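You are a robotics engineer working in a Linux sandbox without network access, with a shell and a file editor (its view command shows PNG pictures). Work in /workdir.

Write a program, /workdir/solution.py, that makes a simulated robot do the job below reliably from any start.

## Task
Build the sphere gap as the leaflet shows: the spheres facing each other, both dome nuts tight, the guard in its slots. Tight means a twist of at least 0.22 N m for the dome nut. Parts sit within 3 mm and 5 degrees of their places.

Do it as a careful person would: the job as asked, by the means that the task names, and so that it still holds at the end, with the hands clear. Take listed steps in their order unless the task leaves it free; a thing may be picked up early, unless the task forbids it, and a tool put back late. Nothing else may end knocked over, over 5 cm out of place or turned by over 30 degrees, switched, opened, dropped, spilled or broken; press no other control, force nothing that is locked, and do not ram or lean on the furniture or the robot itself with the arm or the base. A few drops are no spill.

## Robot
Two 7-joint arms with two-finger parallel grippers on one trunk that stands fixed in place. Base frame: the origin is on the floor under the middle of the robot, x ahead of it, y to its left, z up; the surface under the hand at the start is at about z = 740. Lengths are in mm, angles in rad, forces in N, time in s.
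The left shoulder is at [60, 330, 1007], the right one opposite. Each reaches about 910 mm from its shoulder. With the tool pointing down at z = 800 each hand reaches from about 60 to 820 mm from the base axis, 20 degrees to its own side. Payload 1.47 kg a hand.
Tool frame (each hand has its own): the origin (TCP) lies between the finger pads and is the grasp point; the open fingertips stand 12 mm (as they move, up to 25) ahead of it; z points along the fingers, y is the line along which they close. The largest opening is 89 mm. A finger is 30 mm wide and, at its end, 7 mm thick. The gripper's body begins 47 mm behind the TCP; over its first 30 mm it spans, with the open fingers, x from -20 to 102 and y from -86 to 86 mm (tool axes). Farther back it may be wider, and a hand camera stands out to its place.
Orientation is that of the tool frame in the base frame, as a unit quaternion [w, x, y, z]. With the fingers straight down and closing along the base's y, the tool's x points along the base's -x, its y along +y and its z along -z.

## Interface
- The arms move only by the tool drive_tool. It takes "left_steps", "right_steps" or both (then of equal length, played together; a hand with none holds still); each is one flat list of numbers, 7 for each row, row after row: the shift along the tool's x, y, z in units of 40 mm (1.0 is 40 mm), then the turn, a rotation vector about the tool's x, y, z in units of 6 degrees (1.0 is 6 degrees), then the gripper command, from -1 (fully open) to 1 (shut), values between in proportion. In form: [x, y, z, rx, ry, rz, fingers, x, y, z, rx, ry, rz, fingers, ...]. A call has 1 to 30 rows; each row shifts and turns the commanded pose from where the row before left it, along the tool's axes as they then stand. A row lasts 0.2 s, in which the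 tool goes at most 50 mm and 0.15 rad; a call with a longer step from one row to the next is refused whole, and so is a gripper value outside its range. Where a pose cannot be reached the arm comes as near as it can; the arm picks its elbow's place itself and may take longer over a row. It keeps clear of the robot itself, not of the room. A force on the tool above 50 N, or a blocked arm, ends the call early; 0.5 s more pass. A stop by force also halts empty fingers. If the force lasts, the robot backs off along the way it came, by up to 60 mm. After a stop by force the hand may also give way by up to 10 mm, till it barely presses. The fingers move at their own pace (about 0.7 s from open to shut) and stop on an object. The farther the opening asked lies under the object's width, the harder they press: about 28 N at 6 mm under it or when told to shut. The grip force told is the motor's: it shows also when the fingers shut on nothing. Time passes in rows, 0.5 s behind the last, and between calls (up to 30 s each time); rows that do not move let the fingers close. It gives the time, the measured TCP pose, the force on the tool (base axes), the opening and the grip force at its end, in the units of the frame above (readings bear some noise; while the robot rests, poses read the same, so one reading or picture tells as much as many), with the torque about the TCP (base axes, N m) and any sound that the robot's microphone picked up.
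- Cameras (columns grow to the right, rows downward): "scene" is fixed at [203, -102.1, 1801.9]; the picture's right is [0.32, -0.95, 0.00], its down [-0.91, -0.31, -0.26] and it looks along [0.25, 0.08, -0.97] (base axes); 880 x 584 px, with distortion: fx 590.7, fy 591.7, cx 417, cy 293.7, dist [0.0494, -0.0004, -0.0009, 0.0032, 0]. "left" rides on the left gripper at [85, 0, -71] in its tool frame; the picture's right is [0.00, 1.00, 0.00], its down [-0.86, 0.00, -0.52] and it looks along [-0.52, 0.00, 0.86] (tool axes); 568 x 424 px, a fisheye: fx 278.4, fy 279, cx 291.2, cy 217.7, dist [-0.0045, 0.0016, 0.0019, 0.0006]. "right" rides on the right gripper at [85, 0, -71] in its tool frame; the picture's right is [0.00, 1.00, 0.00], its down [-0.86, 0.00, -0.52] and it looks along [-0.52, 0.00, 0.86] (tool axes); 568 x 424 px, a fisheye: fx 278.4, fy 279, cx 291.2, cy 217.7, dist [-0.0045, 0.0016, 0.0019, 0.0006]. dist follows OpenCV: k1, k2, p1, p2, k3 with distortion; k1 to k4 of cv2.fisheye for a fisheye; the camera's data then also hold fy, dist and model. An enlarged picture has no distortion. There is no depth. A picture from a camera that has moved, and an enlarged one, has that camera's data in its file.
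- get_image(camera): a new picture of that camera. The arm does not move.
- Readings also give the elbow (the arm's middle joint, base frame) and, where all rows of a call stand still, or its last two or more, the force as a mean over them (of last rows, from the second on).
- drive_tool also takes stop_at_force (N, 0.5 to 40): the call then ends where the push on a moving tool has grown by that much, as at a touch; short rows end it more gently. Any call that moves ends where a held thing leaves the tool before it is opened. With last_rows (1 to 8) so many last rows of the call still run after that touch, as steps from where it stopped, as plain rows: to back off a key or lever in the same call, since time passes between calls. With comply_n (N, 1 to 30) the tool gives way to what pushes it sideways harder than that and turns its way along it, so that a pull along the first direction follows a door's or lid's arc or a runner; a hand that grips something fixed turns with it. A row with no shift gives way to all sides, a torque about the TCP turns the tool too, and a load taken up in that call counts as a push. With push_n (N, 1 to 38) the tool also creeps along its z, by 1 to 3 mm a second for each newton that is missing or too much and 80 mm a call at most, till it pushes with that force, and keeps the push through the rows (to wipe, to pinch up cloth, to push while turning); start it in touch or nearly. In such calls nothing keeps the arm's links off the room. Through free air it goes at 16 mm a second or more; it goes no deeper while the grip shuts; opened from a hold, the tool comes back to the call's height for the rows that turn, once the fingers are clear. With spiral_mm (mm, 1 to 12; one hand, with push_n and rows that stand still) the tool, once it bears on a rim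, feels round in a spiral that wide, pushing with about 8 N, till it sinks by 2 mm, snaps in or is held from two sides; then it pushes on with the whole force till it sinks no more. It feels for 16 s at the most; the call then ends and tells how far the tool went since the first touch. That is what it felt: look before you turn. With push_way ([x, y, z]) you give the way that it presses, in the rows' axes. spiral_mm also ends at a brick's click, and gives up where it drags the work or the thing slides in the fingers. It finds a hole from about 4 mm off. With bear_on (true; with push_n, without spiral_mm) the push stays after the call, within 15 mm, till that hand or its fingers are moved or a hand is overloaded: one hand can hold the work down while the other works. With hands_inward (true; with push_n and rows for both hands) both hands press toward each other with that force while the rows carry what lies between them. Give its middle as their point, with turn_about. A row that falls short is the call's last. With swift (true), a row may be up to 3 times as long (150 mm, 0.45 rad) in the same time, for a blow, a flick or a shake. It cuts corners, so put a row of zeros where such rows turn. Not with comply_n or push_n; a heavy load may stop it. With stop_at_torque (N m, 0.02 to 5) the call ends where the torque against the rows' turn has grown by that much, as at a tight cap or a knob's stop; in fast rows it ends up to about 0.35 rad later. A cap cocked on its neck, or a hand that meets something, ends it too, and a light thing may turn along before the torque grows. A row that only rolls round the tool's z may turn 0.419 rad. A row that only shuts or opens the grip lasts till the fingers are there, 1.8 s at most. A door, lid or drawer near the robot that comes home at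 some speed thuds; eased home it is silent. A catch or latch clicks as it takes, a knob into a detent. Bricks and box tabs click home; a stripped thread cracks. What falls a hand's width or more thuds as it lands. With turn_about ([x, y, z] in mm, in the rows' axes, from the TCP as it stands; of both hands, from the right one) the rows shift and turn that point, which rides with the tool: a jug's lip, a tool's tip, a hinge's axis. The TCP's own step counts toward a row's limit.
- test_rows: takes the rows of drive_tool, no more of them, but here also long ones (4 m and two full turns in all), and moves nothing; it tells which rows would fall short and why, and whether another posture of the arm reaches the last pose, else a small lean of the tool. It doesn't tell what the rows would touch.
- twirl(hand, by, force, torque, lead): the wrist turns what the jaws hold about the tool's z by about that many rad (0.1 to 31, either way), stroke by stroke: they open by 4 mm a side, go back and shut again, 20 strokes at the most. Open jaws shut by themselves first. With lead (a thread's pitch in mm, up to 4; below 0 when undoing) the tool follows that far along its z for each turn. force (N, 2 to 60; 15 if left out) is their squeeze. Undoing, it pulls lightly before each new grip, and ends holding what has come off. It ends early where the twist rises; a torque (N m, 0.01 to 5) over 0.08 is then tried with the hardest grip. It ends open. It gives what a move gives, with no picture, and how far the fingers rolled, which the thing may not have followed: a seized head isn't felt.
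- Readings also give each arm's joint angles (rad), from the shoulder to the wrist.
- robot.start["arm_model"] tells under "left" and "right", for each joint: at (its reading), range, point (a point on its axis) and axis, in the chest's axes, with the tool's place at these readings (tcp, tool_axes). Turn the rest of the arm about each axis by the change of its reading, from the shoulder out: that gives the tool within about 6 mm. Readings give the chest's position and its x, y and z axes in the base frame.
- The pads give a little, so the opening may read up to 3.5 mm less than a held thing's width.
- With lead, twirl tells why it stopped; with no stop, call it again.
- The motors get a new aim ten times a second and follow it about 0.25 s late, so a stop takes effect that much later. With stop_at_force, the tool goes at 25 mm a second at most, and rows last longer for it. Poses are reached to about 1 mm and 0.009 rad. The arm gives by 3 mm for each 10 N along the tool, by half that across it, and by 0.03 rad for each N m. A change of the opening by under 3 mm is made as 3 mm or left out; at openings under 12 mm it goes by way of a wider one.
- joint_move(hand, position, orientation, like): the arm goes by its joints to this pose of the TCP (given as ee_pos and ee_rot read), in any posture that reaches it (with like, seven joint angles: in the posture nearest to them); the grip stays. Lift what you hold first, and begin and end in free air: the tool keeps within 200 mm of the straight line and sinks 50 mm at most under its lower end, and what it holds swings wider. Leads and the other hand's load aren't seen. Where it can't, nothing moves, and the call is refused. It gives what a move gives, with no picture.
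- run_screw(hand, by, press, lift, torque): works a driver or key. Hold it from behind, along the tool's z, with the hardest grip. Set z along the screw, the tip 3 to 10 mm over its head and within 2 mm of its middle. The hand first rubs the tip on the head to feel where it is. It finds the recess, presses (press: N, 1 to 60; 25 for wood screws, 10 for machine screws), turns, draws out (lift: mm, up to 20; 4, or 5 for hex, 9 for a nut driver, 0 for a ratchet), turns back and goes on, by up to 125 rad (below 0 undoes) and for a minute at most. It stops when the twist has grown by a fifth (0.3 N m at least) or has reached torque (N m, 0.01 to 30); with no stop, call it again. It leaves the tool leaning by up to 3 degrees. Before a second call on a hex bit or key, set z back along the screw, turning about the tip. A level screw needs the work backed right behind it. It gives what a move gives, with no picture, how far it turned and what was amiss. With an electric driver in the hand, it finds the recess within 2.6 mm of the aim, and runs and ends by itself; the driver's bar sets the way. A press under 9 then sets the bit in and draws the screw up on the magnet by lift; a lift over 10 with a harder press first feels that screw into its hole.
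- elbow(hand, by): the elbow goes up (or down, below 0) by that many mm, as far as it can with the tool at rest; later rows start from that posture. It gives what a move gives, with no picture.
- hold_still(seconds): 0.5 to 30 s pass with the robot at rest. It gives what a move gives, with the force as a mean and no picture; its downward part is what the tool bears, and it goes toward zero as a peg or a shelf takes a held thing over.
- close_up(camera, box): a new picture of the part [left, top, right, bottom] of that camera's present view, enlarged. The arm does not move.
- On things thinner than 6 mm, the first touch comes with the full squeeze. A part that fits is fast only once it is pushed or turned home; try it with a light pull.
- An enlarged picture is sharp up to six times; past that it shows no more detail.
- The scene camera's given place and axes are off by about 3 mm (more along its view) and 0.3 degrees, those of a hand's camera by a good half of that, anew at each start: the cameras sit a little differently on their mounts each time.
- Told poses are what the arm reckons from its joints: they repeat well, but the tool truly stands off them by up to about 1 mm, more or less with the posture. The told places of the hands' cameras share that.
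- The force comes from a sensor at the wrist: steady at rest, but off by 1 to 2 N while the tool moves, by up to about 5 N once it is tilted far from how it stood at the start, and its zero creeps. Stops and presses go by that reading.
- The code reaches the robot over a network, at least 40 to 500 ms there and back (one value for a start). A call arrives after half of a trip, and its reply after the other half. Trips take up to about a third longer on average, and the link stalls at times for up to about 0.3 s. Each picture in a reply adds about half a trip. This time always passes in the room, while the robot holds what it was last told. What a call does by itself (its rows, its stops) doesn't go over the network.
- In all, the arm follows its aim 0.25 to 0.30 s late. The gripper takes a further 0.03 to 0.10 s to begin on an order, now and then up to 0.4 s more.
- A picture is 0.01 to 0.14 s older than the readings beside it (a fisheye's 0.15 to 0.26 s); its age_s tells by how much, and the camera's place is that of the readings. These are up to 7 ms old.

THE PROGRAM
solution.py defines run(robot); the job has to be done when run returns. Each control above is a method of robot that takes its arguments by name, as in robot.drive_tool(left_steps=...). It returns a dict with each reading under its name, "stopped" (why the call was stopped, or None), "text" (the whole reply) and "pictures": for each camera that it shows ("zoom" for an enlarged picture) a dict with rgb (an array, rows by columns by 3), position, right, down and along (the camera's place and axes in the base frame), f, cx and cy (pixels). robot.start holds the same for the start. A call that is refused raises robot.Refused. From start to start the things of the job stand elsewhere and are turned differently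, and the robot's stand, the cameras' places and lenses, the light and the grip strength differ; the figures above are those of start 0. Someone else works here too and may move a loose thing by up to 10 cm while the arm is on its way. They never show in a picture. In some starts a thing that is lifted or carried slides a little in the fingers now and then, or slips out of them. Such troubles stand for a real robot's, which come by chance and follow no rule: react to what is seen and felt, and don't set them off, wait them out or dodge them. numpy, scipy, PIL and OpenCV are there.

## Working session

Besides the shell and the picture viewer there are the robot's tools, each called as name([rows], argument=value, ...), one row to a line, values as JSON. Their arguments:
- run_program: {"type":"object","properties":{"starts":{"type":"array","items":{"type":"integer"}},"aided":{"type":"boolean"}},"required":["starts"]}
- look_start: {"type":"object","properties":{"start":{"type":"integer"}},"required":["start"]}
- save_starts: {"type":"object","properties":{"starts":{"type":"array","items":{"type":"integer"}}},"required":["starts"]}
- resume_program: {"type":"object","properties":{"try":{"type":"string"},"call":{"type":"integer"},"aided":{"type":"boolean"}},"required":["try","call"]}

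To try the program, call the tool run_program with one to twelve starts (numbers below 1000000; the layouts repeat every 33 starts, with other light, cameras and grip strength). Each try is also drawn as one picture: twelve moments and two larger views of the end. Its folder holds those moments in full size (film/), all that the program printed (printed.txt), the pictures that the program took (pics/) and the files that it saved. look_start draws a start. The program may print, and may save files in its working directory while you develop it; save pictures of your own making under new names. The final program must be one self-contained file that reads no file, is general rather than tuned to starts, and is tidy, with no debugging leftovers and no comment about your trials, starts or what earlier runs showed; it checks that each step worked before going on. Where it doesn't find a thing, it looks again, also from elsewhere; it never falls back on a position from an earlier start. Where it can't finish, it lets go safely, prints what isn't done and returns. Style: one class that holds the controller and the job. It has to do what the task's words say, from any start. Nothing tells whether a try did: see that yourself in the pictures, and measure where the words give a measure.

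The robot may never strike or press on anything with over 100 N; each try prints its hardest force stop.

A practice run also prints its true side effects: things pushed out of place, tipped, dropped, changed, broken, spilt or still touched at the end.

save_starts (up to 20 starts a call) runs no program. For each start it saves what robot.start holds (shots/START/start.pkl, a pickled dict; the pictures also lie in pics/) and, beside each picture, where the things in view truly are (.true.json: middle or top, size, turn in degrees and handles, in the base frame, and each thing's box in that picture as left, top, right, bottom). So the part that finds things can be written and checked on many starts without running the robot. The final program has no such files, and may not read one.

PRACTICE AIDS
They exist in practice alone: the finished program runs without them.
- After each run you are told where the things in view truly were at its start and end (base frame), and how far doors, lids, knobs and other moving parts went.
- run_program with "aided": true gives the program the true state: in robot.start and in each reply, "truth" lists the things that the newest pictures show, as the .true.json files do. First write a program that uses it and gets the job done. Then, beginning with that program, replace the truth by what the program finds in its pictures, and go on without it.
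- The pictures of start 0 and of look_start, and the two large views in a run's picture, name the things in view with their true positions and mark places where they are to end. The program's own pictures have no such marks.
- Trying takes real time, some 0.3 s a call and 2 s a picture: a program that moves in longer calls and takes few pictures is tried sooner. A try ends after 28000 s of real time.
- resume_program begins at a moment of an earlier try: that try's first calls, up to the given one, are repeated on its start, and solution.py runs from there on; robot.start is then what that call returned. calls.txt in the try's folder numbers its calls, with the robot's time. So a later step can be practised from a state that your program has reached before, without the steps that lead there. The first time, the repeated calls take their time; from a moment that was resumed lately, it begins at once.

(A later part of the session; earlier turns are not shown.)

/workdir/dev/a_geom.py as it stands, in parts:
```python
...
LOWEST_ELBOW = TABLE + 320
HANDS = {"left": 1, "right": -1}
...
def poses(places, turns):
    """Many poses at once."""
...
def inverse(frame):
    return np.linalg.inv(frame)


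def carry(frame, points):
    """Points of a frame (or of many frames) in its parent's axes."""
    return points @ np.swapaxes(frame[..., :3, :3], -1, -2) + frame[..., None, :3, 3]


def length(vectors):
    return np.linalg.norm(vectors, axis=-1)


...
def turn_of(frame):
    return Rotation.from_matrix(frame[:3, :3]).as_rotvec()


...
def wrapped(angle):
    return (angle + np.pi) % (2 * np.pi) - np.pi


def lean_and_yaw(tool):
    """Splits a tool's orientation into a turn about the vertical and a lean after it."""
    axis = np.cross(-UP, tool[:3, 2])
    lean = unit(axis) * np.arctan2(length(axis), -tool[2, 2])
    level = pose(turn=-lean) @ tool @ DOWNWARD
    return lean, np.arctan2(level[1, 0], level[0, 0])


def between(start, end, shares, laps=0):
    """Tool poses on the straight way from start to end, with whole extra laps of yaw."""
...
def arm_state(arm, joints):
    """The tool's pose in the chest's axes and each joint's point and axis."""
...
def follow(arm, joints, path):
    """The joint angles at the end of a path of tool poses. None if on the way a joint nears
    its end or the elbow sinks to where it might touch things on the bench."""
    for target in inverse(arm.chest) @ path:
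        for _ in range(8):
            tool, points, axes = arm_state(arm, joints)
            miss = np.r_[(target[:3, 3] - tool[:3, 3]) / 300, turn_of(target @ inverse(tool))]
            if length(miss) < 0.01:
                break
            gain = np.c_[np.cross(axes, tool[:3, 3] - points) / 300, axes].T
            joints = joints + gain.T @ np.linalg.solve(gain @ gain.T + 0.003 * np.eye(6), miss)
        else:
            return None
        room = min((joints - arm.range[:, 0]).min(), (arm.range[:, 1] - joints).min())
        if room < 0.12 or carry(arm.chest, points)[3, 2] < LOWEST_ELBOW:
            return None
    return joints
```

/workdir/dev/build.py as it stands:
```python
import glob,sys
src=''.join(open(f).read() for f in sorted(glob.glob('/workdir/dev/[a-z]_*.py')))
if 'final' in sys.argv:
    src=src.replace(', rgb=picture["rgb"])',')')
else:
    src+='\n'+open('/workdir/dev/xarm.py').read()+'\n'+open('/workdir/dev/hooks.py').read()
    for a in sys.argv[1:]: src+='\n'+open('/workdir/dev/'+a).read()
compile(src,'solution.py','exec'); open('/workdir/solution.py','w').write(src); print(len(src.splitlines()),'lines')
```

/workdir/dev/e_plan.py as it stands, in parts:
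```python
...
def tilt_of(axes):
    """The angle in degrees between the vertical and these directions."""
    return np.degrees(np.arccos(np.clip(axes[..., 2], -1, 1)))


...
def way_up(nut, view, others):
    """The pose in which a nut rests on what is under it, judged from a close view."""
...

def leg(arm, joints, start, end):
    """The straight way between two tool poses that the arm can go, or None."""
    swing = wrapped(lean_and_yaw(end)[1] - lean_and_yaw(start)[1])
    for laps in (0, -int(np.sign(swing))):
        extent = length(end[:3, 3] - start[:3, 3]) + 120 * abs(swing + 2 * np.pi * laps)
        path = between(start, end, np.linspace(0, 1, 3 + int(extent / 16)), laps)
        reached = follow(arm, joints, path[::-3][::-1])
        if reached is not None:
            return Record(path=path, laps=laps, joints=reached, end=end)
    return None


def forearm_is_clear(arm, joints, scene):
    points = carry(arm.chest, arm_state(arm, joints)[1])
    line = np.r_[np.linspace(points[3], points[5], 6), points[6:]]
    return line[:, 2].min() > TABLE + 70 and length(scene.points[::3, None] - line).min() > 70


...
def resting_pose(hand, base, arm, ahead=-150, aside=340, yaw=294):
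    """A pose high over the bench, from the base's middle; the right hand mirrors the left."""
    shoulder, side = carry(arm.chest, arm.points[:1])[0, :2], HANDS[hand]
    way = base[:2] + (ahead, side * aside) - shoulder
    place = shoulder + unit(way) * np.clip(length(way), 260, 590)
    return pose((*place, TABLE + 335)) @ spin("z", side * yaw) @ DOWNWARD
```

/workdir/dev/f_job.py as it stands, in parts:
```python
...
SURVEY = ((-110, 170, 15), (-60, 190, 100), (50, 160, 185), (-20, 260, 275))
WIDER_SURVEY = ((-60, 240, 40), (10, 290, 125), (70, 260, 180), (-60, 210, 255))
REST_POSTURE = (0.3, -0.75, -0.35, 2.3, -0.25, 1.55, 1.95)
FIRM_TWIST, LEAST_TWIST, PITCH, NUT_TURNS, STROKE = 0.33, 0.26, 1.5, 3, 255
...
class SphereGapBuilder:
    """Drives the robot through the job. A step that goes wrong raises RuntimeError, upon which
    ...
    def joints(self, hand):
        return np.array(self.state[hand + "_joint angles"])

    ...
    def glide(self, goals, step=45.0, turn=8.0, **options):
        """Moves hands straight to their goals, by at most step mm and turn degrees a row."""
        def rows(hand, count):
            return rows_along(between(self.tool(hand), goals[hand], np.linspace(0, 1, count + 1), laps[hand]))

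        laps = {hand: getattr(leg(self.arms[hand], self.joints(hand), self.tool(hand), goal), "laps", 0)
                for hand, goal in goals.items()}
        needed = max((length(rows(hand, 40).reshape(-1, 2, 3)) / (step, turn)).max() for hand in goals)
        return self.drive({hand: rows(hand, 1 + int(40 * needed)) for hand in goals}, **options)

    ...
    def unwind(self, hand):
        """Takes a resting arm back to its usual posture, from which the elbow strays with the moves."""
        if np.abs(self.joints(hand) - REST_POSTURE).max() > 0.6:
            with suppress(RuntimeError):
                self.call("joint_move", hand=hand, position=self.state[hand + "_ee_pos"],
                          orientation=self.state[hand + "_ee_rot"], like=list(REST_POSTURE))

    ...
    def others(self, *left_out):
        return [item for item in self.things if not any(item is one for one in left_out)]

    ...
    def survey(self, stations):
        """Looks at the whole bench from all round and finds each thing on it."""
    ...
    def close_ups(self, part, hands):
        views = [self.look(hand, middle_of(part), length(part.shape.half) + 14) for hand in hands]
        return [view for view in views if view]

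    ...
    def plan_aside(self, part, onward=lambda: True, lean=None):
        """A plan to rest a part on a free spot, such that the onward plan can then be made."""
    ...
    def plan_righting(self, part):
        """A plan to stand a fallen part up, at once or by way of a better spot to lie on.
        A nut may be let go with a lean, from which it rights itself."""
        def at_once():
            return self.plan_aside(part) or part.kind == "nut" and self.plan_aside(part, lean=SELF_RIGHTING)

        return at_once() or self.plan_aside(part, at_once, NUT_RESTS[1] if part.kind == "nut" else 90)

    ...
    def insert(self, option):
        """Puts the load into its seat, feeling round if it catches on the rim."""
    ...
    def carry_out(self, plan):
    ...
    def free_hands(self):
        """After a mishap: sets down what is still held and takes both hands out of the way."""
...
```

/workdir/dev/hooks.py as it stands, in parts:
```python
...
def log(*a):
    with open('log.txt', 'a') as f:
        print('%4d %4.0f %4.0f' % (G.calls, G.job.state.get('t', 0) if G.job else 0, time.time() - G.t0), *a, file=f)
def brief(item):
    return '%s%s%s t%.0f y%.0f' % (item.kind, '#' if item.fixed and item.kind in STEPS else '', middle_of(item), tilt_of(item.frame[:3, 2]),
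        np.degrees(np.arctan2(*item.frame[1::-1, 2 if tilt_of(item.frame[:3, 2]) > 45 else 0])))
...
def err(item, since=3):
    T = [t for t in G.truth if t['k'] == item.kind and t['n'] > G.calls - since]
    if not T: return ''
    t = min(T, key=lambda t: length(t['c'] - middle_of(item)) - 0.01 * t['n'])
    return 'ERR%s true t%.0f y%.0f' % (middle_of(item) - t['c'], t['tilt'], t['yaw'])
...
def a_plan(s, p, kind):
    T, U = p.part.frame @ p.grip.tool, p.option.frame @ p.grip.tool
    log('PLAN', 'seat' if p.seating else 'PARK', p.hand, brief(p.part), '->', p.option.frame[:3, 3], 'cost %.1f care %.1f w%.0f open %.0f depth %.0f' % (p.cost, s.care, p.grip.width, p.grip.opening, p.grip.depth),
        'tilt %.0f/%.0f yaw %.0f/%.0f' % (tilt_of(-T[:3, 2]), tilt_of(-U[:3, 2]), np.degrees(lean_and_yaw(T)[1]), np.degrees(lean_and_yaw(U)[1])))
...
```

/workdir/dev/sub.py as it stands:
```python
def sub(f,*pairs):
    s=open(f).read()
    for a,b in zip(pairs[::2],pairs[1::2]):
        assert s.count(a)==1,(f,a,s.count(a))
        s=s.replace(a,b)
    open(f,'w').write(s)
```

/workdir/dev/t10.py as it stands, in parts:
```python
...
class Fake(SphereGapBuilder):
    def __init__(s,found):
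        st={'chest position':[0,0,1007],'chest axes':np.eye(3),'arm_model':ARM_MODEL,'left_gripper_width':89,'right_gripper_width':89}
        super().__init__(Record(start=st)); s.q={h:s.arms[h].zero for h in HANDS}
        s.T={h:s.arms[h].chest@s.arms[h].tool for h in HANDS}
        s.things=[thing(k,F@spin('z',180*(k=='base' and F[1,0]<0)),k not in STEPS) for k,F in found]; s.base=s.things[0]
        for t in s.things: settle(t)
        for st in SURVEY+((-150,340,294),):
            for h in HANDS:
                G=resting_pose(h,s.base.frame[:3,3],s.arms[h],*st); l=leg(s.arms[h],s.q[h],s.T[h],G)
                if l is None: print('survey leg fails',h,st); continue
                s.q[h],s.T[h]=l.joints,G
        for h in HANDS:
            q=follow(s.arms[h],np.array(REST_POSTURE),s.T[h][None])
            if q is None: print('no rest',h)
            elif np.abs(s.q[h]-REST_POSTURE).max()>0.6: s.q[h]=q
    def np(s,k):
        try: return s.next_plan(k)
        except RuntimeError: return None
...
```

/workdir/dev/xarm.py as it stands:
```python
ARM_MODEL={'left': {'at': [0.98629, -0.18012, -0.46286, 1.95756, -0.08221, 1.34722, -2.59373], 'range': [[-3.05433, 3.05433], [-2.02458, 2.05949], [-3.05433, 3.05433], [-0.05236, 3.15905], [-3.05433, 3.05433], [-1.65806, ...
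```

```bash
cd /workdir/dev && cat > solution_probe.py <<'EOF'
def run(robot):
    s = robot.start
    print({k: v for k, v in s.items() if 'joint' in k or 'ee_' in k or 'elbow' in k})
EOF
cp solution_probe.py ../solution.py; rm solution_probe.py; sed -n 428,462p ../runs/032_start337/calls.txt | tr '\n' ';'; ls ../runs/032_start337/film ../runs/032_start337/pics | head -40 | tr '\n' ' '
```

```text
428 742.1 s joint_move;429 743.0 s drive_tool;430 749.7 s drive_tool;431 751.4 s drive_tool;432 751.6 s get_image;433 751.8 s get_image;434 753.5 s drive_tool;435 753.6 s get_image;436 753.9 s get_image;437 756.3 s drive_tool;438 756.5 s get_image;439 756.7 s get_image;440 756.9 s close_up;441 757.2 s close_up;442 759.1 s drive_tool;443 759.3 s get_image;444 759.5 s get_image;445 760.5 s drive_tool;446 760.7 s get_image;447 761.0 s get_image;448 761.2 s close_up;449 761.4 s close_up;450 767.4 s drive_tool;451 767.6 s get_image;452 767.8 s get_image;453 771.6 s drive_tool;454 775.0 s joint_move;455 776.7 s joint_move;456 787.2 s close_up;457 787.5 s close_up;458 787.8 s close_up;459 788.1 s close_up;460 798.4 s test_rows;461 800.7 s drive_tool;462 802.0 s drive_tool;../runs/032_start337/film: 00_166s.png 01_208s.png 02_256s.png 03_323s.png 04_380s.png 05_480s.png 06_561s.png 07_697s.png 08_816s.png 09_1011s.png 10_1190s.png 11_1421s.png  ../runs/032_start337/pics: 478_left.json 478_left.png 479_right.json 479_right.png 481_left.json 481_left.png 482_right.json 482_right.png 484_left.json 484_left.png 485_right.json 485_right.png 486_zoom.json 486_zoom.png 487_zoom.json 487_zoom.png 489_left.json 489_left.png 490_right.json 490_right.png 492_left.json 492_left.png 493_right.json 493_right.png 494_zoom.json 
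```

resume_program(try="026_start337", call=429)

```text
start 337: the program ran to its end; ended at 743 s after 0 calls; force stops 0; side effects: none; picture: runs/033_start337/film.png
truly, at the start (base frame, mm): electrode post middle [326.0, 183.0, 802.0], turned -29.0 degrees; sphere electrode middle [347.0, 55.0, 757.0], turned -10.0 degrees; electrode post middle [399.0, -23.0, 802.0], turned 148.0 degrees; sphere electrode middle [442.0, 180.0, 757.0], turned 23.0 degrees; spark guard middle [523.0, -260.0, 824.0], turned 20.0 degrees; dome nut middle [572.0, 68.0, 752.0], turned -111.0 degrees; dome nut middle [322.0, -75.0, 752.0], turned -179.0 degrees; electrode holder middle [470.0, 272.0, 760.0], turned -90.0 degrees; arrester housing middle [510.0, -370.0, 791.0], turned -90.0 degrees; varistor middle [390.0, -350.0, 751.0], turned -90.0 degrees; leaflet middle [718.0, 38.0, 873.0], turned -87.0 degrees; varistor middle [390.0, -420.0, 751.0], turned -90.0 degrees; varistor middle [510.0, -470.0, 751.0], turned -90.0 degrees; varistor middle [390.0, -490.0, 751.0], turned -90.0 degrees
truly, at the end (base frame, mm): electrode post middle [437.0, 208.0, 767.0], turned -162.0 degrees; sphere electrode middle [490.0, 165.0, 776.0], turned -89.0 degrees; electrode post middle [490.0, -35.0, 818.0], turned 89.0 degrees; sphere electrode middle [490.0, -31.0, 867.0], turned 88.0 degrees; spark guard middle [368.0, 139.0, 824.0], turned 0.0 degrees; dome nut middle [469.0, -197.0, 752.0], turned 155.0 degrees; dome nut middle [490.0, -35.0, 884.0], turned -172.0 degrees; varistor middle [390.0, -350.0, 751.0], turned -90.0 degrees; arrester housing middle [510.0, -370.0, 791.0], turned -90.0 degrees; varistor middle [390.0, -420.0, 751.0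], turned -90.0 degrees; electrode holder middle [469.0, 281.0, 760.0], turned -90.0 degrees; varistor middle [390.0, -490.0, 751.0], turned -90.0 degrees; varistor middle [510.0, -470.0, 751.0], turned -90.0 degrees
{'left_ee_pos': [341.7, 379.5, 1068.5], 'left_ee_rot': [0.0, 0.548, 0.836, -0.004], 'left_joint angles': [1.157, -1.108, -0.714, 2.258, -0.641, 1.813, 2.592], 'left_elbow': [-6.9, 567.9, 1172.9], 'right_ee_pos': [342.5, -300.6, 1075.1], 'right_ee_rot': [0.001, -0.547, 0.837, 0.001], 'right_joint angles': [0.763, -0.763, -0.431, 2.299, -0.291, 1.555, 2.428], 'right_elbow': [-45.9, -462.2, 1252.1], "left joints allow a turn about the tool's z of": [4.712, -2.793]}
```

```bash
cd /workdir/dev && cat > t32.py <<'EOF'
from lib import *
import lib
exec(open('xarm.py').read())
st={'chest position':[0,0,1007],'chest axes':np.eye(3),'arm_model':ARM_MODEL}
g=SphereGapBuilder(Record(start=st))
def free(arm,q,path):
    lo=9999; room=9
    for target in inverse(arm.chest)@path:
        for _ in range(8):
            tool,points,axes=arm_state(arm,q); miss=np.r_[(target[:3,3]-tool[:3,3])/300,turn_of(target@inverse(tool))]
            if length(miss)<0.01: break
            gain=np.c_[np.cross(axes,tool[:3,3]-points)/300,axes].T; q=q+gain.T@np.linalg.solve(gain@gain.T+0.003*np.eye(6),miss)
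        lo=min(lo,points[3,2]+1007); room=min(room,(q-arm.range[:,0]).min(),(arm.range[:,1]-q).min())
    return q,lo,room
def tour(h,q,poses_,verbose=True):
    arm=g.arms[h]; T=arm.chest@arm_state(arm,q)[0]; worst=9999
    for G in poses_:
        l=leg(arm,q,T,G); q2,lo,room=free(arm,q,between(T,G,np.linspace(0,1,30),l.laps if l else 0)); worst=min(worst,lo if l else 0)
        if verbose: print(h,'yaw %.0f'%np.degrees(lean_and_yaw(G)[1]),'laps',l and l.laps,q2,'elbow low %.0f room %.2f'%(lo,room))
        q,T=q2,G
    return worst,q
if __name__=='__main__':
    B=np.array([491.6,39.9,740]); arm=g.arms['left']
    tour('left',np.array([1.157,-1.108,-0.714,2.258,-0.641,1.813,2.592]),[resting_pose('left',np.array([510.,0,740]),arm,*s) for s in ((-110,200,20),(-30,170,60))]+[resting_pose('left',B,arm,*s) for s in SURVEY+((),)])
    for name,S in (('survey',SURVEY),('wider',WIDER_SURVEY)):
      for h in HANDS:
        arm=g.arms[h]; out=[]
        for x,y in product((440,490,540),(-110,0,110)):
            B=np.array([x,y,740.]); R=resting_pose(h,B,arm); w=[]
            for q0 in (REST_POSTURE,np.array(REST_POSTURE)+(0.55,-0.3,-0.3,0,-0.3,0.2,0.4),np.array(REST_POSTURE)-(0.55,0,-0.3,0,-0.2,0,0.4)):
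                q=free(arm,np.array(q0),R[None])[0]; w.append(tour(h,q,[resting_pose(h,B,arm,*s) for s in S+((),)],False)[0])
            out.append('%d,%d:%s'%(x,y,'/'.join('%.0f'%v for v in w)))
        print(name,h,*out)
EOF
timeout 300 python3 t32.py
```

```text
left yaw 20 laps None [ 1.04 -0.47 -0.53  2.11 -0.23  1.45  4.08] elbow low 1173 room -1.03
left yaw 60 laps None [ 0.97 -0.12 -0.57  1.84 -0.07  1.4   4.61] elbow low 1289 room -1.55
left yaw 15 laps None [ 1.04 -0.55 -0.51  2.16 -0.26  1.47  4.03] elbow low 1281 room -1.55
left yaw 100 laps None [ 0.75 -0.35 -0.4   2.05 -0.14  1.42  5.28] elbow low 1281 room -2.22
left yaw -175 laps None [ 0.64  0.07 -0.4   1.65  0.03  1.42  6.61] elbow low 1296 room -3.56
left yaw -85 laps None [ 0.52 -0.24 -0.39  1.97 -0.09  1.4   8.1 ] elbow low 1296 room -5.04
left yaw -66 laps None [ 0.33 -0.71 -0.34  2.3  -0.22  1.53  8.35] elbow low 1261 room -5.30
survey left 440,-110:1242/1155/1241 440,0:1187/1063/1252 440,110:1099/0/1201 490,-110:1252/1166/1266 490,0:1221/1082/1260 490,110:1147/0/1256 540,-110:1243/0/1252 540,0:1232/1109/1273 540,110:1201/1069/1283
survey right 440,-110:1099/0/1201 440,0:1187/1063/1252 440,110:1242/1155/1241 490,-110:1147/0/1256 490,0:1221/1082/1260 490,110:1252/1166/1266 540,-110:1201/1069/1283 540,0:1232/1109/1273 540,110:1243/0/1251
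wider left 440,-110:1247/1147/1241 440,0:1192/1066/1254 440,110:1121/0/1233 490,-110:1258/1164/1266 490,0:1198/1091/1263 490,110:1173/0/1265 540,-110:1251/1181/1260 540,0:1208/1121/1274 540,110:1230/1091/1273
wider right 440,-110:1121/0/1232 440,0:1192/1066/1254 440,110:1247/1147/1241 490,-110:1173/0/1264 490,0:1197/1091/1262 490,110:1258/1164/1266 540,-110:1230/1091/1273 540,0:1208/1121/1274 540,110:1251/1181/1260
```

```bash
cd /workdir/dev && cat > /tmp/p3.py <<'EOF'
import sys; sys.path.insert(0,'/workdir/dev')
from sub import sub
sub('a_geom.py','''    """The joint angles at the end of a path of tool poses. None if on the way a joint nears
    its end or the elbow sinks to where it might touch things on the bench."""
''','''    """The joint angles at the end of a path of tool poses, and the least room on the way:
    below zero, a joint nears its end or the elbow sinks to where it might touch things."""
    room = np.inf
''','''            return None
        room = min((joints - arm.range[:, 0]).min(), (arm.range[:, 1] - joints).min())
        if room < 0.12 or carry(arm.chest, points)[3, 2] < LOWEST_ELBOW:
            return None
    return joints
''','''            return joints, -np.inf
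        room = min(room, np.abs(arm.range - joints[:, None]).min() if False else
                   min((joints - arm.range[:, 0]).min(), (arm.range[:, 1] - joints).min()) - 0.12,
                   (carry(arm.chest, points)[3, 2] - LOWEST_ELBOW) / 500)
    return joints, room
''','''        room = min(room, np.abs(arm.range - joints[:, None]).min() if False else
                   min((joints - arm.range[:, 0]).min(), (arm.range[:, 1] - joints).min()) - 0.12,
                   (carry(arm.chest, points)[3, 2] - LOWEST_ELBOW) / 500)
''','''        play = np.minimum(joints - arm.range[:, 0], arm.range[:, 1] - joints).min()
        room = min(room, play - 0.12, (carry(arm.chest, points)[3, 2] - LOWEST_ELBOW) / 500)
''')
s=open('e_plan.py').read()
a=s.index('def leg('); b=s.index('def forearm_is_clear')
s=s[:a]+'''def best_leg(arm, joints, start, end):
    """The straight way between two tool poses, turning the other way round if that has more room."""
    swing, ways = wrapped(lean_and_yaw(end)[1] - lean_and_yaw(start)[1]), []
    for laps in (0, -int(np.sign(swing))):
        extent = length(end[:3, 3] - start[:3, 3]) + 120 * abs(swing + 2 * np.pi * laps)
        path = between(start, end, np.linspace(0, 1, 3 + int(extent / 16)), laps)
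        reached, room = follow(arm, joints, path[::-3][::-1])
        ways.append(Record(path=path, laps=laps, joints=reached, end=end, room=room))
        if room > 0 or abs(swing) < 0.1:
            break
    return max(ways, key=lambda way: way.room)


def leg(arm, joints, start, end):
    """A straight way between two tool poses that the arm can go, or None."""
    way = best_leg(arm, joints, start, end)
    return way if way.room > 0 else None


'''+s[b:]
open('e_plan.py','w').write(s)
sub('f_job.py','''        laps = {hand: getattr(leg(self.arms[hand], self.joints(hand), self.tool(hand), goal), "laps", 0)
                for hand, goal in goals.items()}
''','''        laps = {hand: best_leg(self.arms[hand], self.joints(hand), self.tool(hand), goals[hand]).laps for hand in goals}
''','''REST_POSTURE = (0.3, -0.75, -0.35, 2.3, -0.25, 1.55, 1.95)''','''REST_POSTURE = (0.15, -0.7, -0.2, 2.3, -0.15, 1.5, 1.9)''',
'''REST_POSTURE).max() > 0.6:''','''REST_POSTURE).max() > 0.4:''')
sub('t10.py','''s.T[h][None])
            if q is None: print('no rest',h)
            elif np.abs(s.q[h]-REST_POSTURE).max()>0.6''','''s.T[h][None])[0]
            if np.abs(s.q[h]-REST_POSTURE).max()>0.4''')
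sub('t32.py','l=leg(arm,q,T,G)','l=best_leg(arm,q,T,G)','worst=min(worst,lo if l else 0)','worst=min(worst,lo if room>0.1 else 0)','(0.55,-0.3,-0.3,0,-0.3,0.2,0.4)','(0.4,-0.2,-0.25,0,-0.2,0.15,0.3)','(0.55,0,-0.3,0,-0.2,0,0.4)','(0.4,0,-0.25,0,-0.15,0,0.3)')
EOF
python3 /tmp/p3.py; timeout 300 python3 t32.py | cut -c1-260;  timeout 280 python3 t10.py 99 102 108 121 123 130
```

```text
left yaw 20 laps -1 [ 2.55 -1.61 -0.62  1.95 -1.14  2.44 -1.25] elbow low 1038 room 0.42
left yaw 60 laps 0 [ 2.59 -1.47 -0.78  1.71 -1.3   2.33 -0.8 ] elbow low 1038 room 0.42
left yaw 15 laps 0 [ 2.54 -1.63 -0.59  2.   -1.09  2.47 -1.28] elbow low 1032 room 0.39
left yaw 100 laps 0 [ 2.31 -1.46 -0.77  1.92 -1.1   2.26 -0.1 ] elbow low 1032 room 0.39
left yaw -175 laps 0 [ 2.4  -1.19 -1.07  1.55 -1.16  2.04  1.1 ] elbow low 1077 room 0.57
left yaw -85 laps 0 [ 1.9  -1.13 -0.98  1.87 -0.93  1.93  2.54] elbow low 1139 room 0.51
left yaw -66 laps 0 [ 1.45 -1.32 -0.7   2.21 -0.78  2.04  2.82] elbow low 1118 room 0.24
survey left 440,-110:1248/1226/1241 440,0:1220/1126/1252 440,110:1131/1050/1206 490,-110:1263/1194/1266 490,0:1240/1151/1261 490,110:1187/1087/1260 540,-110:1248/1202/1252 540,0:1259/1189/1273 540,110:1249/1127/1284
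survey right 440,-110:1131/1050/1206 440,0:1220/1126/1252 440,110:1248/1226/1241 490,-110:1187/1087/1260 490,0:1240/1151/1261 490,110:1263/1193/1266 540,-110:1249/1127/1284 540,0:1259/1189/1273 540,110:1248/1202/1251
wider left 440,-110:1252/1230/1241 440,0:1226/1129/1254 440,110:1156/1067/1237 490,-110:1267/1184/1266 490,0:1243/1160/1263 490,110:1217/1110/1266 540,-110:1256/1192/1260 540,0:1262/1201/1274 540,110:1222/1150/1274
wider right 440,-110:1156/1067/1237 440,0:1226/1129/1254 440,110:1252/1230/1241 490,-110:1217/1110/1266 490,0:1243/1160/1263 490,110:1267/1184/1266 540,-110:1222/1150/1274 540,0:1262/1201/1274 540,110:1256/1192/1260
99 *eL10w10 pL0 *pL5w38 *pL10(30/60)w38 pL0 eR2 *eL3w10 eL3 nL4 nR1 gR1  65s
102 pL1 pL1 eR4(15/1) eL2 nR1 nR6(15/15) gR1  19s
108 pR0 *pR15(57/45)w38 pR1 eL2 eR6(20/15) nR5(15/15) nR1 gR0  33s
121 *eL4(19/4) *eL10w10 pR0 *pL7w38 *pR12(45/45)w38 pR1 eL4(11/15) eL2 nR1 nR2 gR1  56s
123 *eL3w10 pL0 *pL17(14/75)w38 pR0 eL3(22/15) eL2 nR1 *gR2 nR5(15/15) gR1  51s
130 pL1 *pR12(24/60)w38 pL1 eR2 eL2 nL1 nR1 gR1  29s
```

```bash
cd /workdir/dev && cat > x12.py <<'EOF'
def run(robot):
    s = SphereGapBuilder(robot); s.survey(SURVEY)
    for rnd, lean in enumerate((80, 75)):
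        nuts = [t for t in s.things if t.kind == 'nut']
        for k in range(7):
            try:
                fallen = [t for t in s.things if t.kind == 'nut' and tilt_of(t.frame[:3, 2]) > 20]
                if k == 0:
                    p = min(filter(None, (s.plan_aside(n, lean=lean) for n in nuts)), key=lambda p: p.cost)
                elif fallen:
                    p = s.plan_righting(fallen[0])
                else:
                    for n in [t for t in s.things if t.kind == 'nut']:
                        v = s.close_ups(n, HANDS)
                        if v: n.frame = way_up(n, v[0], s.others(n))
                        log('check', brief(n), err(n))
                    if all(tilt_of(t.frame[:3, 2]) < 20 for t in s.things if t.kind == 'nut'): log('UPRIGHT'); break
                    continue
                if p is None: log('NO PLAN'); return
                a_plan(s, p, 'nut'); log('lean', tilt_of(p.option.frame[:3, 2])); s.carry_out(p)
            except RuntimeError as e:
                log('trouble', e); s.free_hands(); s.survey(SURVEY)
    log('END')
EOF
python3 build.py x12.py
```

```text
1822 lines
```

run_program(starts=[112,126], aided=true)

```text
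start 112: the program ran to its end; ended at 605 s after 320 calls; force stops 0; side effects: none; picture: runs/034_start112/film.png
truly, at the start (base frame, mm): electrode post middle [556.0, 88.0, 802.0], turned -17.0 degrees; sphere electrode middle [342.0, 344.0, 761.0], turned 14.0 degrees; electrode post middle [473.0, 150.0, 816.0], turned -60.0 degrees; sphere electrode middle [366.0, 143.0, 757.0], turned -175.0 degrees; spark guard middle [359.0, -26.0, 824.0], turned 113.0 degrees; dome nut middle [386.0, -129.0, 752.0], turned 165.0 degrees; dome nut middle [533.0, -161.0, 752.0], turned 22.0 degrees; electrode holder middle [404.0, 274.0, 760.0], turned -101.0 degrees; varistor middle [390.0, -350.0, 751.0], turned -90.0 degrees; arrester housing middle [510.0, -370.0, 791.0], turned -90.0 degrees; leaflet middle [729.0, -24.0, 873.0], turned -86.0 degrees
truly, at the end (base frame, mm): electrode post middle [556.0, 88.0, 802.0], turned -17.0 degrees; sphere electrode middle [342.0, 344.0, 761.0], turned 14.0 degrees; electrode post middle [473.0, 150.0, 816.0], turned -60.0 degrees; sphere electrode middle [366.0, 143.0, 757.0], turned -175.0 degrees; spark guard middle [360.0, -14.0, 824.0], turned 100.0 degrees; dome nut middle [389.0, -188.0, 752.0], turned -108.0 degrees; dome nut middle [533.0, -161.0, 752.0], turned 22.0 degrees; varistor middle [390.0, -350.0, 751.0], turned -90.0 degrees; arrester housing middle [510.0, -370.0, 791.0], turned -90.0 degrees; electrode holder middle [404.0, 274.0, 760.0], turned -101.0 degrees; varistor middle [390.0, -420.0, 751.0], turned -90.0 degrees; varistor middle [390.0, -490.0, 751.0], turned -90.0 degrees; varistor middle [510.0, -470.0, 751.0], turned -90.0 degrees

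start 126: the program ran to its end; ended at 240 s after 117 calls; force stops 0; side effects: none; picture: runs/034_start126/film.png
truly, at the start (base frame, mm): electrode post middle [582.0, 188.0, 802.0], turned -3.0 degrees; sphere electrode middle [352.0, 306.0, 757.0], turned -61.0 degrees; electrode post middle [401.0, 113.0, 802.0], turned -145.0 degrees; sphere electrode middle [584.0, 310.0, 775.0], turned -167.0 degrees; spark guard middle [503.0, -187.0, 824.0], turned 104.0 degrees; dome nut middle [394.0, -109.0, 752.0], turned -86.0 degrees; dome nut middle [627.0, -253.0, 752.0], turned -142.0 degrees; arrester housing middle [560.0, -370.0, 791.0], turned -90.0 degrees; varistor middle [440.0, -350.0, 751.0], turned -90.0 degrees; varistor middle [440.0, -420.0, 751.0], turned -90.0 degrees; electrode holder middle [509.0, 289.0, 760.0], turned -90.0 degrees; varistor middle [440.0, -490.0, 751.0], turned -90.0 degrees; varistor middle [560.0, -470.0, 751.0], turned -90.0 degrees; leaflet middle [797.0, -39.0, 873.0], turned -85.0 degrees
truly, at the end (base frame, mm): electrode post middle [582.0, 188.0, 802.0], turned -3.0 degrees; sphere electrode middle [352.0, 306.0, 757.0], turned -61.0 degrees; electrode post middle [401.0, 113.0, 802.0], turned -145.0 degrees; sphere electrode middle [584.0, 310.0, 775.0], turned -167.0 degrees; spark guard middle [503.0, -187.0, 824.0], turned 104.0 degrees; dome nut middle [349.0, -72.0, 754.0], turned -60.0 degrees; dome nut middle [627.0, -253.0, 752.0], turned -142.0 degrees; varistor middle [440.0, -350.0, 751.0], turned -90.0 degrees; arrester housing middle [560.0, -370.0, 791.0], turned -90.0 degrees; varistor middle [440.0, -420.0, 751.0], turned -90.0 degrees; electrode holder middle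 [509.0, 289.0, 760.0], turned -90.0 degrees; varistor middle [440.0, -490.0, 751.0], turned -90.0 degrees; varistor middle [560.0, -470.0, 751.0], turned -90.0 degrees
```

```bash
cd /workdir; ls runs | tail -8; cut -c1-250 runs/034_start112/log.txt | tail -60
```

```text
028_start337
029_start345
030_start345
031_start345
032_start337
033_start337
034_start112
034_start126
 137  267  343  unwound left [ 0.7 -0.8 -0.5  2.3 -0.4  1.6  2.3] [ 0.1 -0.7 -0.2  2.3 -0.1  1.5  1.9]
 138  269  345  unwound right [ 1.  -0.8 -0.6  2.3 -0.4  1.6  2.6] [ 0.1 -0.7 -0.   2.3 -0.   1.5  2.1]
 140  269  372 survey base[490.2  39.1 756.6] t0 y90 ; leaflet[708.5 -27.2 873.5] t30 y-86 ; holder[404.2 273.1 760. ] t0 y-101 ERR[ 0.2 -0.9  0. ] true; guard[359.5 -25.8 823.8] t0 y-67 ERR[ 0.5  0.2 -0.2] tru; post[473.4 149.3 816.4] t0 y121 ERR[ 0
 140  269  377 PLAN PARK right nut[ 371.8 -177.9  756.3] t106 y-21 -> [ 385.1 -184.4  752.5] cost 10.0 care 1.0 w33 open 53 depth 6 tilt 31/45 yaw 159/-139
 140  269  377 lean 30.000000000000004
 143  292  384  confirm 0.6 ov018 d[ 0.1 -0.2 -0.5] r[0.1 0.  0.1] met 0.60 n3 fresh 0.46 ERR[-0.1 -1.  -0.3] true t107 y-56
 146  298  390  confirm 0.9 ov019 d[-0.2 -0.  -0.4] r[ 0.   0.4 -1.9] met 0.61 n3 fresh 0.48 ERR[-0.3 -1.1 -0.7] true t107 y-56
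 150  304  395  pick True width 33.3 [-0.2, 0.6, 0.0] inhand true [-0.6 -1.  18.4] est [-0.1  0.1 19. ]
 154  309  409  sight 2.3 ov020 d[0.9 0.1 0.5] r[-0.  0. -0.] met 0.37 n2 w 33.3 ERR[ 0.1 -0.  -1.6] true t31 y-125 inhand true [-0.8  0.8 19. ] est [-1.9  0.9 20.2]
 158  317  420  lower -6.1 [-0.3, -0.3, -1.3] None
 163  321  428  confirm 40.4 ov021 d[-0.1 -0.1 -0.3] r[ 2.1 -2.7 -0.3] met 0.64 n3 fresh 0.51 ERR[-0.3 -1.3 -0.1] true t0 y-128
 166  338  441  unwound right [ 1.  -0.2 -0.7  1.9  3.  -1.4 -0.9] [ 0.1 -0.7 -0.   2.3 -0.   1.5  2.1]
 168  338  444 check nut[ 534.  -162.6  751.9] t0 y-120 ERR[ 1.  -1.6 -0.1] true t0 y22
 170  338  448 check nut[ 394.7 -176.3  751.9] t0 y159 ERR[-0.3 -1.3 -0.1] true t0 y-128
 170  338  448 UPRIGHT
 170  338  464 PLAN PARK left nut[ 394.7 -176.3  751.9] t0 y159 -> [ 401.2 -180.6  755.7] cost 14.0 care 1.0 w33 open 53 depth 4 tilt 15/60 yaw -165/180
 170  338  464 lean 75.00000000000001
 173  356  471  confirm 0.3 ov022 d[0.  0.3 0. ] r[ 0. -0. -0.] met 0.63 n3 fresh 0.50 ERR[-0.3 -1.  -0.1] true t0 y-128
 176  362  477  confirm 1.0 ov023 d[-0.7  0.6  0.1] r[ 0.  -0.   0.1] met 0.47 n3 fresh 0.50 ERR[-1.  -0.3 -0.1] true t0 y-128
 180  367  481  pick True width 33.6 [0.1, 0.0, 0.1] inhand true [ 0.3 -0.1 19.9] est [-0.7 -0.  20.3]
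 184  372  491  sight 0.2 ov024 d[0.7 0.4 8.2] r[0.  0.3 0. ] met 0.62 n2 w 33.6 ERR[-0.5 -0.3 -0.5] true t75 y-109 inhand true [ 0.1 -0.3 20.6] est [-0.5 -0.  20.4]
 188  380  500  lower -0.5 [0.2, -0.5, 0.1] stopped in row 10 
 193  384  508 TROUBLE in confirm the nut is not where it was ov025 d[ 0.2 -0.3  0.1] r[-0. -0.  0.] met 0.07 n1
 193  384  508 trouble the nut is not where it was
 196  394  516  unwound left [ 1.1 -1.1 -0.7  2.3 -0.6  1.8  2.6] [ 0.1 -0.7 -0.2  2.3 -0.1  1.5  2. ]
 217  428  553  unwound left [ 0.7 -0.8 -0.5  2.3 -0.4  1.6  2.3] [ 0.1 -0.7 -0.2  2.3 -0.1  1.5  1.9]
 218  430  555  unwound right [ 0.8 -0.8 -0.4  2.3 -0.3  1.6  2.5] [ 0.1 -0.7 -0.   2.3 -0.   1.5  2.1]
 218  430  566 survey base[490.2  39.1 756.6] t0 y90 ; leaflet[708.4 -27.2 873.6] t30 y-86 ; holder[404.1 273.1 760. ] t0 y-101 ERR[ 0.1 -0.9  0. ] true; guard[361.  -14.  823.8] t0 y100 ERR[ 1.   0.  -0.2] tru; post[556.4  87.2 802. ] t0 y-17 ERR[ 0
 220  430  579 check nut[ 534.  -162.7  751.9] t0 y-95 ERR[ 1.  -1.7 -0.1] true t0 y22
 222  430  583 check nut[ 357.7 -176.8  755.9] t106 y56 ERR[-0.3  3.2  1.9] true t146 y-40
 222  430  587 PLAN PARK right nut[ 357.7 -176.8  755.9] t106 y56 -> [ 364.1 -158.5  752.5] cost 9.3 care 1.0 w33 open 53 depth 6 tilt 16/60 yaw -124/160
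 222  430  587 lean 30.000000000000004
 225  454  595  confirm 23.1 ov027 d[-0.7 -0.5 -0.9] r[-0.3 -0.6 -0.8] met 0.52 n9 fresh 0.51 ERR[-0.6 -0.4 -1.6] true t146 y-40
 225  454  595  pick False width 52.8 [-0.3, 0.7, 0.1] 
 227  463  608 PLAN PARK right nut[ 357.4 -180.4  752.4] t145 y-14 -> [ 359.  -176.7  759.4] cost 3.8 care 1.0 w33 open 53 depth 6 tilt 14/28 yaw 155/160
 227  463  608 lean 107.0
 230  472  615  confirm 1.3 ov028 d[0.6 0.4 1. ] r[-0.2 -0.2 -0.4] met 0.70 n2 fresh 0.52 ERR[ 0.   0.  -0.6] true t146 y-40
 233  477  620  confirm 0.2 ov029 d[-0.1 -0.  -0.1] r[ 0.   0.2 -0.3] met 0.64 n3 fresh 0.56 ERR[-0.1  0.  -0.7] true t146 y-40
 237  483  625  pick True width 33.6 [-0.4, 0.2, -0.1] inhand true [ 4.2 -0.2 21.4] est [ 4.3 -0.1 22.2]
 241  486  634  sight 3.3 ov030 d[-1.2  0.2  6.5] r[-0.1 -0.3 -0. ] met 0.55 n2 w 33.6 ERR[-0.3  0.1 -3.6] true t108 y-39 inhand true [ 3.8 -0.1 21.3] est [ 1.8 -0.  24.4]
 245  495  644  lower -3.5 [-0.5, -0.3, 0.1] stopped in row 11 
 250  498  652 TROUBLE in confirm the nut is not where it was ov031 d[-0. -0.  0.] r[-0.  0. -0.] met 0.14 n1
 250  498  652 trouble the nut is not where it was
 273  540  693  unwound left [ 0.7 -0.8 -0.5  2.3 -0.4  1.6  2.3] [ 0.1 -0.7 -0.2  2.3 -0.1  1.5  2. ]
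 274  542  695  unwound right [ 0.9 -0.8 -0.5  2.3 -0.3  1.6  2.5] [ 0.1 -0.7 -0.   2.3 -0.   1.5  2.1]
 274  542  708 survey base[490.2  39.1 756.6] t0 y90 ; leaflet[708.9 -27.2 872.5] t30 y-86 ; holder[404.3 273.2 760. ] t0 y-101 ERR[ 0.3 -0.8  0. ] true; guard[361.  -14.  823.8] t0 y100 ERR[ 1.  -0.  -0.2] tru; post[473.5 149.2 816.4] t0 y121 ERR[ 0
 276  542  722 check nut[ 534.3 -162.7  751.9] t0 y-130 ERR[ 1.3 -1.7 -0.1] true t0 y22
 278  542  726 check nut[ 367.  -203.4  755.8] t107 y4 ERR[-0.  -1.4 -0.2] true t107 y-86
 278  542  729 PLAN PARK right nut[ 367.  -203.4  755.8] t107 y4 -> [ 384.1 -178.6  752.5] cost 7.9 care 1.0 w33 open 53 depth 6 tilt 32/45 yaw -176/159
 278  542  729 lean 29.99999999999998
 281  566  736  confirm 1.3 ov033 d[ 0.3  0.9 -0.1] r[ 0.  -1.8  0.9] met 0.55 n9 fresh 0.48 ERR[ 0.3 -0.5 -0.3] true t107 y-86
 284  571  741  confirm 0.7 ov034 d[-0.3  0.  -0.2] r[-0.1  1.2  0.1] met 0.61 n2 fresh 0.47 ERR[ 0.  -0.5 -0.6] true t107 y-86
 288  577  746  pick True width 33.9 [0.0, 1.2, -0.1] inhand true [ 0.2  0.  18.3] est [ 0.5 -0.5 18.7]
 292  582  756  sight 1.6 ov035 d[-0.6 -0.6  5.4] r[-0.  -0.1  0. ] met 0.63 n2 w 33.9 ERR[ 0.1 -0.3 -1.1] true t32 y-109 inhand true [-0.   0.2 18.3] est [-0.7  0.4 19.2]
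 296  591  766  lower -5.1 [-0.3, 0.4, -0.1] stopped in row 12 
 301  594  773  confirm 20.5 ov036 d[-0.6  0.4  1. ] r[-1.7 -3.3  0. ] met 0.67 n3 fresh 0.45 ERR[-1.7  0.5 -0.1] true t0 y-108
 305  602  781 check nut[ 534.3 -162.7  751.9] t0 y-130 ERR[ 1.3 -1.7 -0.1] true t0 y22
 307  602  785 check nut[ 387.3 -187.5  751.9] t0 y-1 ERR[-1.7  0.5 -0.1] true t0 y-108
 307  602  785 UPRIGHT
 307  602  785 END
```

```bash
cd /workdir; cut -c1-250 runs/034_start126/log.txt | tail -50; cat runs/034_start126/printed.txt | tail; cat dev/x12.py
```

```text
  22   23   45 base [538.9  39.9 740. ] {'left': (array([-0.5, -1.4, -1.3]), [0.04, -0.02, 0.01]), 'right': (array([-0.4,  2.2, -1.4]), [-0.08, -0.08, -0.01])}
  24   33   53  unwound right [ 2.   0.8 -2.4  2.2  0.5  1.6  1.5] [ 0.1 -0.5 -0.   2.2 -0.   1.4  2.1]
  24   33   66 survey base[538.9  39.9 756.6] t0 y90 ; leaflet[776.4 -40.4 872.3] t30 y-85 ; holder[507.5 289.1 760. ] t0 y-90 ERR[-1.5  0.1  0. ] tru; guard[ 502.7 -186.7  823.8] t0 y-76 ERR[-0.3  0.3 -0.2] tru; post[399.3 112.7 802. ] t0 y-145 ERR[
  24   33   87 PLAN PARK right nut[ 393.5 -109.5  751.9] t0 y125 -> [390.3 -84.6 756.2] cost 13.3 care 1.0 w33 open 53 depth 4 tilt 15/65 yaw -120/160
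  24   33   87 lean 80.0
  27   62   98  confirm 0.5 ov002 d[ 0.3 -0.2 -0. ] r[-0.  -0.  -0.4] met 0.62 n9 fresh 0.60 ERR[-0.2 -0.7 -0.1] true t0 y-86
  30   67  104  confirm 0.1 ov003 d[ 0. -0. -0.] r[-0.   0.  -0.3] met 0.68 n2 fresh 0.53 ERR[-0.2 -0.7 -0.1] true t0 y-86
  34   72  108  pick True width 33.2 [0.3, -0.5, 0.2] inhand true [ 0.1  0.1 18.7] est [-0.6  0.3 19. ]
  38   78  121  sight 0.9 ov004 d[ 4.4 -1.3  1.5] r[-0. -0. -0.] met 0.42 n2 w 33.2 ERR[-0.7  0.3 -0.8] true t80 y-124 inhand true [-0.3  0.4 19.5] est [-1.3  0.4 19.1]
  42   86  129  lower -1.0 [0.1, -0.1, 0.3] stopped in row 10 
  47   90  138 TROUBLE in confirm the nut is not where it was ov005 d[-0.3 -0.2 -0.1] r[ 0. -0.  0.] met 0.06 n1
  47   90  138 trouble the nut is not where it was
  52  102  148  unwound right [ 1.1 -0.7 -0.7  2.2 -0.4  1.6  2.5] [ 0.2 -0.5 -0.1  2.2 -0.   1.4  2.1]
  71  134  183  unwound left [ 2.   0.7 -2.4  2.2  0.5  1.6  1.4] [ 0.3 -0.5 -0.3  2.2 -0.2  1.5  2. ]
  72  136  184  unwound right [ 0.9 -0.6 -0.6  2.2 -0.3  1.5  2.4] [ 0.1 -0.5 -0.   2.2 -0.   1.4  2.1]
  72  136  197 survey base[538.9  39.9 756.6] t0 y90 ; leaflet[776.3 -40.3 872.7] t30 y-85 ; holder[507.4 289.2 760. ] t0 y-91 ERR[-1.6  0.2  0. ] tru; guard[ 502.6 -186.8  823.8] t0 y-76 ERR[-0.4  0.2 -0.2] tru; post[399.3 112.6 802. ] t0 y-145 ERR[
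  74  136  209 check nut[344.  -71.7 761.6] t0 y135 ERR[-5.   0.3  7.6] true t146 y-60
  76  136  212 check nut[ 627.4 -252.7  751.9] t0 y-95 ERR[ 0.4  0.3 -0.1] true t0 y-142
  76  136  212 UPRIGHT
  76  136  223 PLAN PARK right nut[344.  -71.7 761.6] t0 y135 -> [390.6 -40.6 755.7] cost 6.9 care 1.0 w33 open 53 depth 7 tilt 30/45 yaw -165/180
  76  136  223 lean 75.0
  79  164  231  confirm 49.6 ov007 d[-0.5 -0.8 -0.1] r[0.1 1.3 0.5] met 0.25 n9 fresh 0.34 ERR[-20.3  -4.1  -0.2] true t146 y-60
  79  164  231  pick False width 53.5 [0.4, -0.1, 0.7] 
  81  172  244 PLAN PARK right nut[328.7 -76.1 753.8] t148 y1 -> [367.8 -40.6 759.4] cost 3.8 care 1.0 w33 open 53 depth 6 tilt 13/28 yaw -179/180
  81  172  244 lean 107.0
  84  181  251 TROUBLE in confirm the nut is not where it was ov008 d[-0.7 -0.   0.4] r[-0. -0.  0.] met 0.23 n1
  84  181  251 trouble the nut is not where it was
 107  222  295  unwound left [ 1.8  0.8 -2.4  2.1  0.5  1.6  1.3] [ 0.3 -0.5 -0.3  2.2 -0.2  1.5  2. ]
 108  225  297  unwound right [ 0.9 -0.6 -0.6  2.2 -0.3  1.5  2.4] [ 0.2 -0.5 -0.   2.2 -0.   1.4  2.1]
 108  225  309 survey base[538.9  39.9 756.6] t0 y90 ; leaflet[775.9 -40.3 873. ] t30 y-85 ; holder[507.3 289.  760. ] t0 y-90 ERR[-1.7 -0.   0. ] tru; guard[ 502.7 -186.8  823.8] t0 y-76 ERR[-0.3  0.2 -0.2] tru; post[399.4 112.6 802. ] t0 y-145 ERR[
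 110  225  322 check nut[344.  -71.7 761.7] t0 y105 ERR[-5.   0.3  7.7] true t146 y-60
 112  225  325 check nut[ 627.1 -252.6  751.9] t0 y175 ERR[ 0.1  0.4 -0.1] true t0 y-142
 112  225  325 UPRIGHT
 112  225  325 END
def run(robot):
    s = SphereGapBuilder(robot); s.survey(SURVEY)
    for rnd, lean in enumerate((80, 75)):
        nuts = [t for t in s.things if t.kind == 'nut']
        for k in range(7):
            try:
                fallen = [t for t in s.things if t.kind == 'nut' and tilt_of(t.frame[:3, 2]) > 20]
                if k == 0:
                    p = min(filter(None, (s.plan_aside(n, lean=lean) for n in nuts)), key=lambda p: p.cost)
                elif fallen:
                    p = s.plan_righting(fallen[0])
                else:
                    for n in [t for t in s.things if t.kind == 'nut']:
                        v = s.close_ups(n, HANDS)
                        if v: n.frame = way_up(n, v[0], s.others(n))
                        log('check', brief(n), err(n))
                    if all(tilt_of(t.frame[:3, 2]) < 20 for t in s.things if t.kind == 'nut'): log('UPRIGHT'); break
                    continue
                if p is None: log('NO PLAN'); return
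                a_plan(s, p, 'nut'); log('lean', tilt_of(p.option.frame[:3, 2])); s.carry_out(p)
            except RuntimeError as e:
                log('trouble', e); s.free_hands(); s.survey(SURVEY)
    log('END')
```

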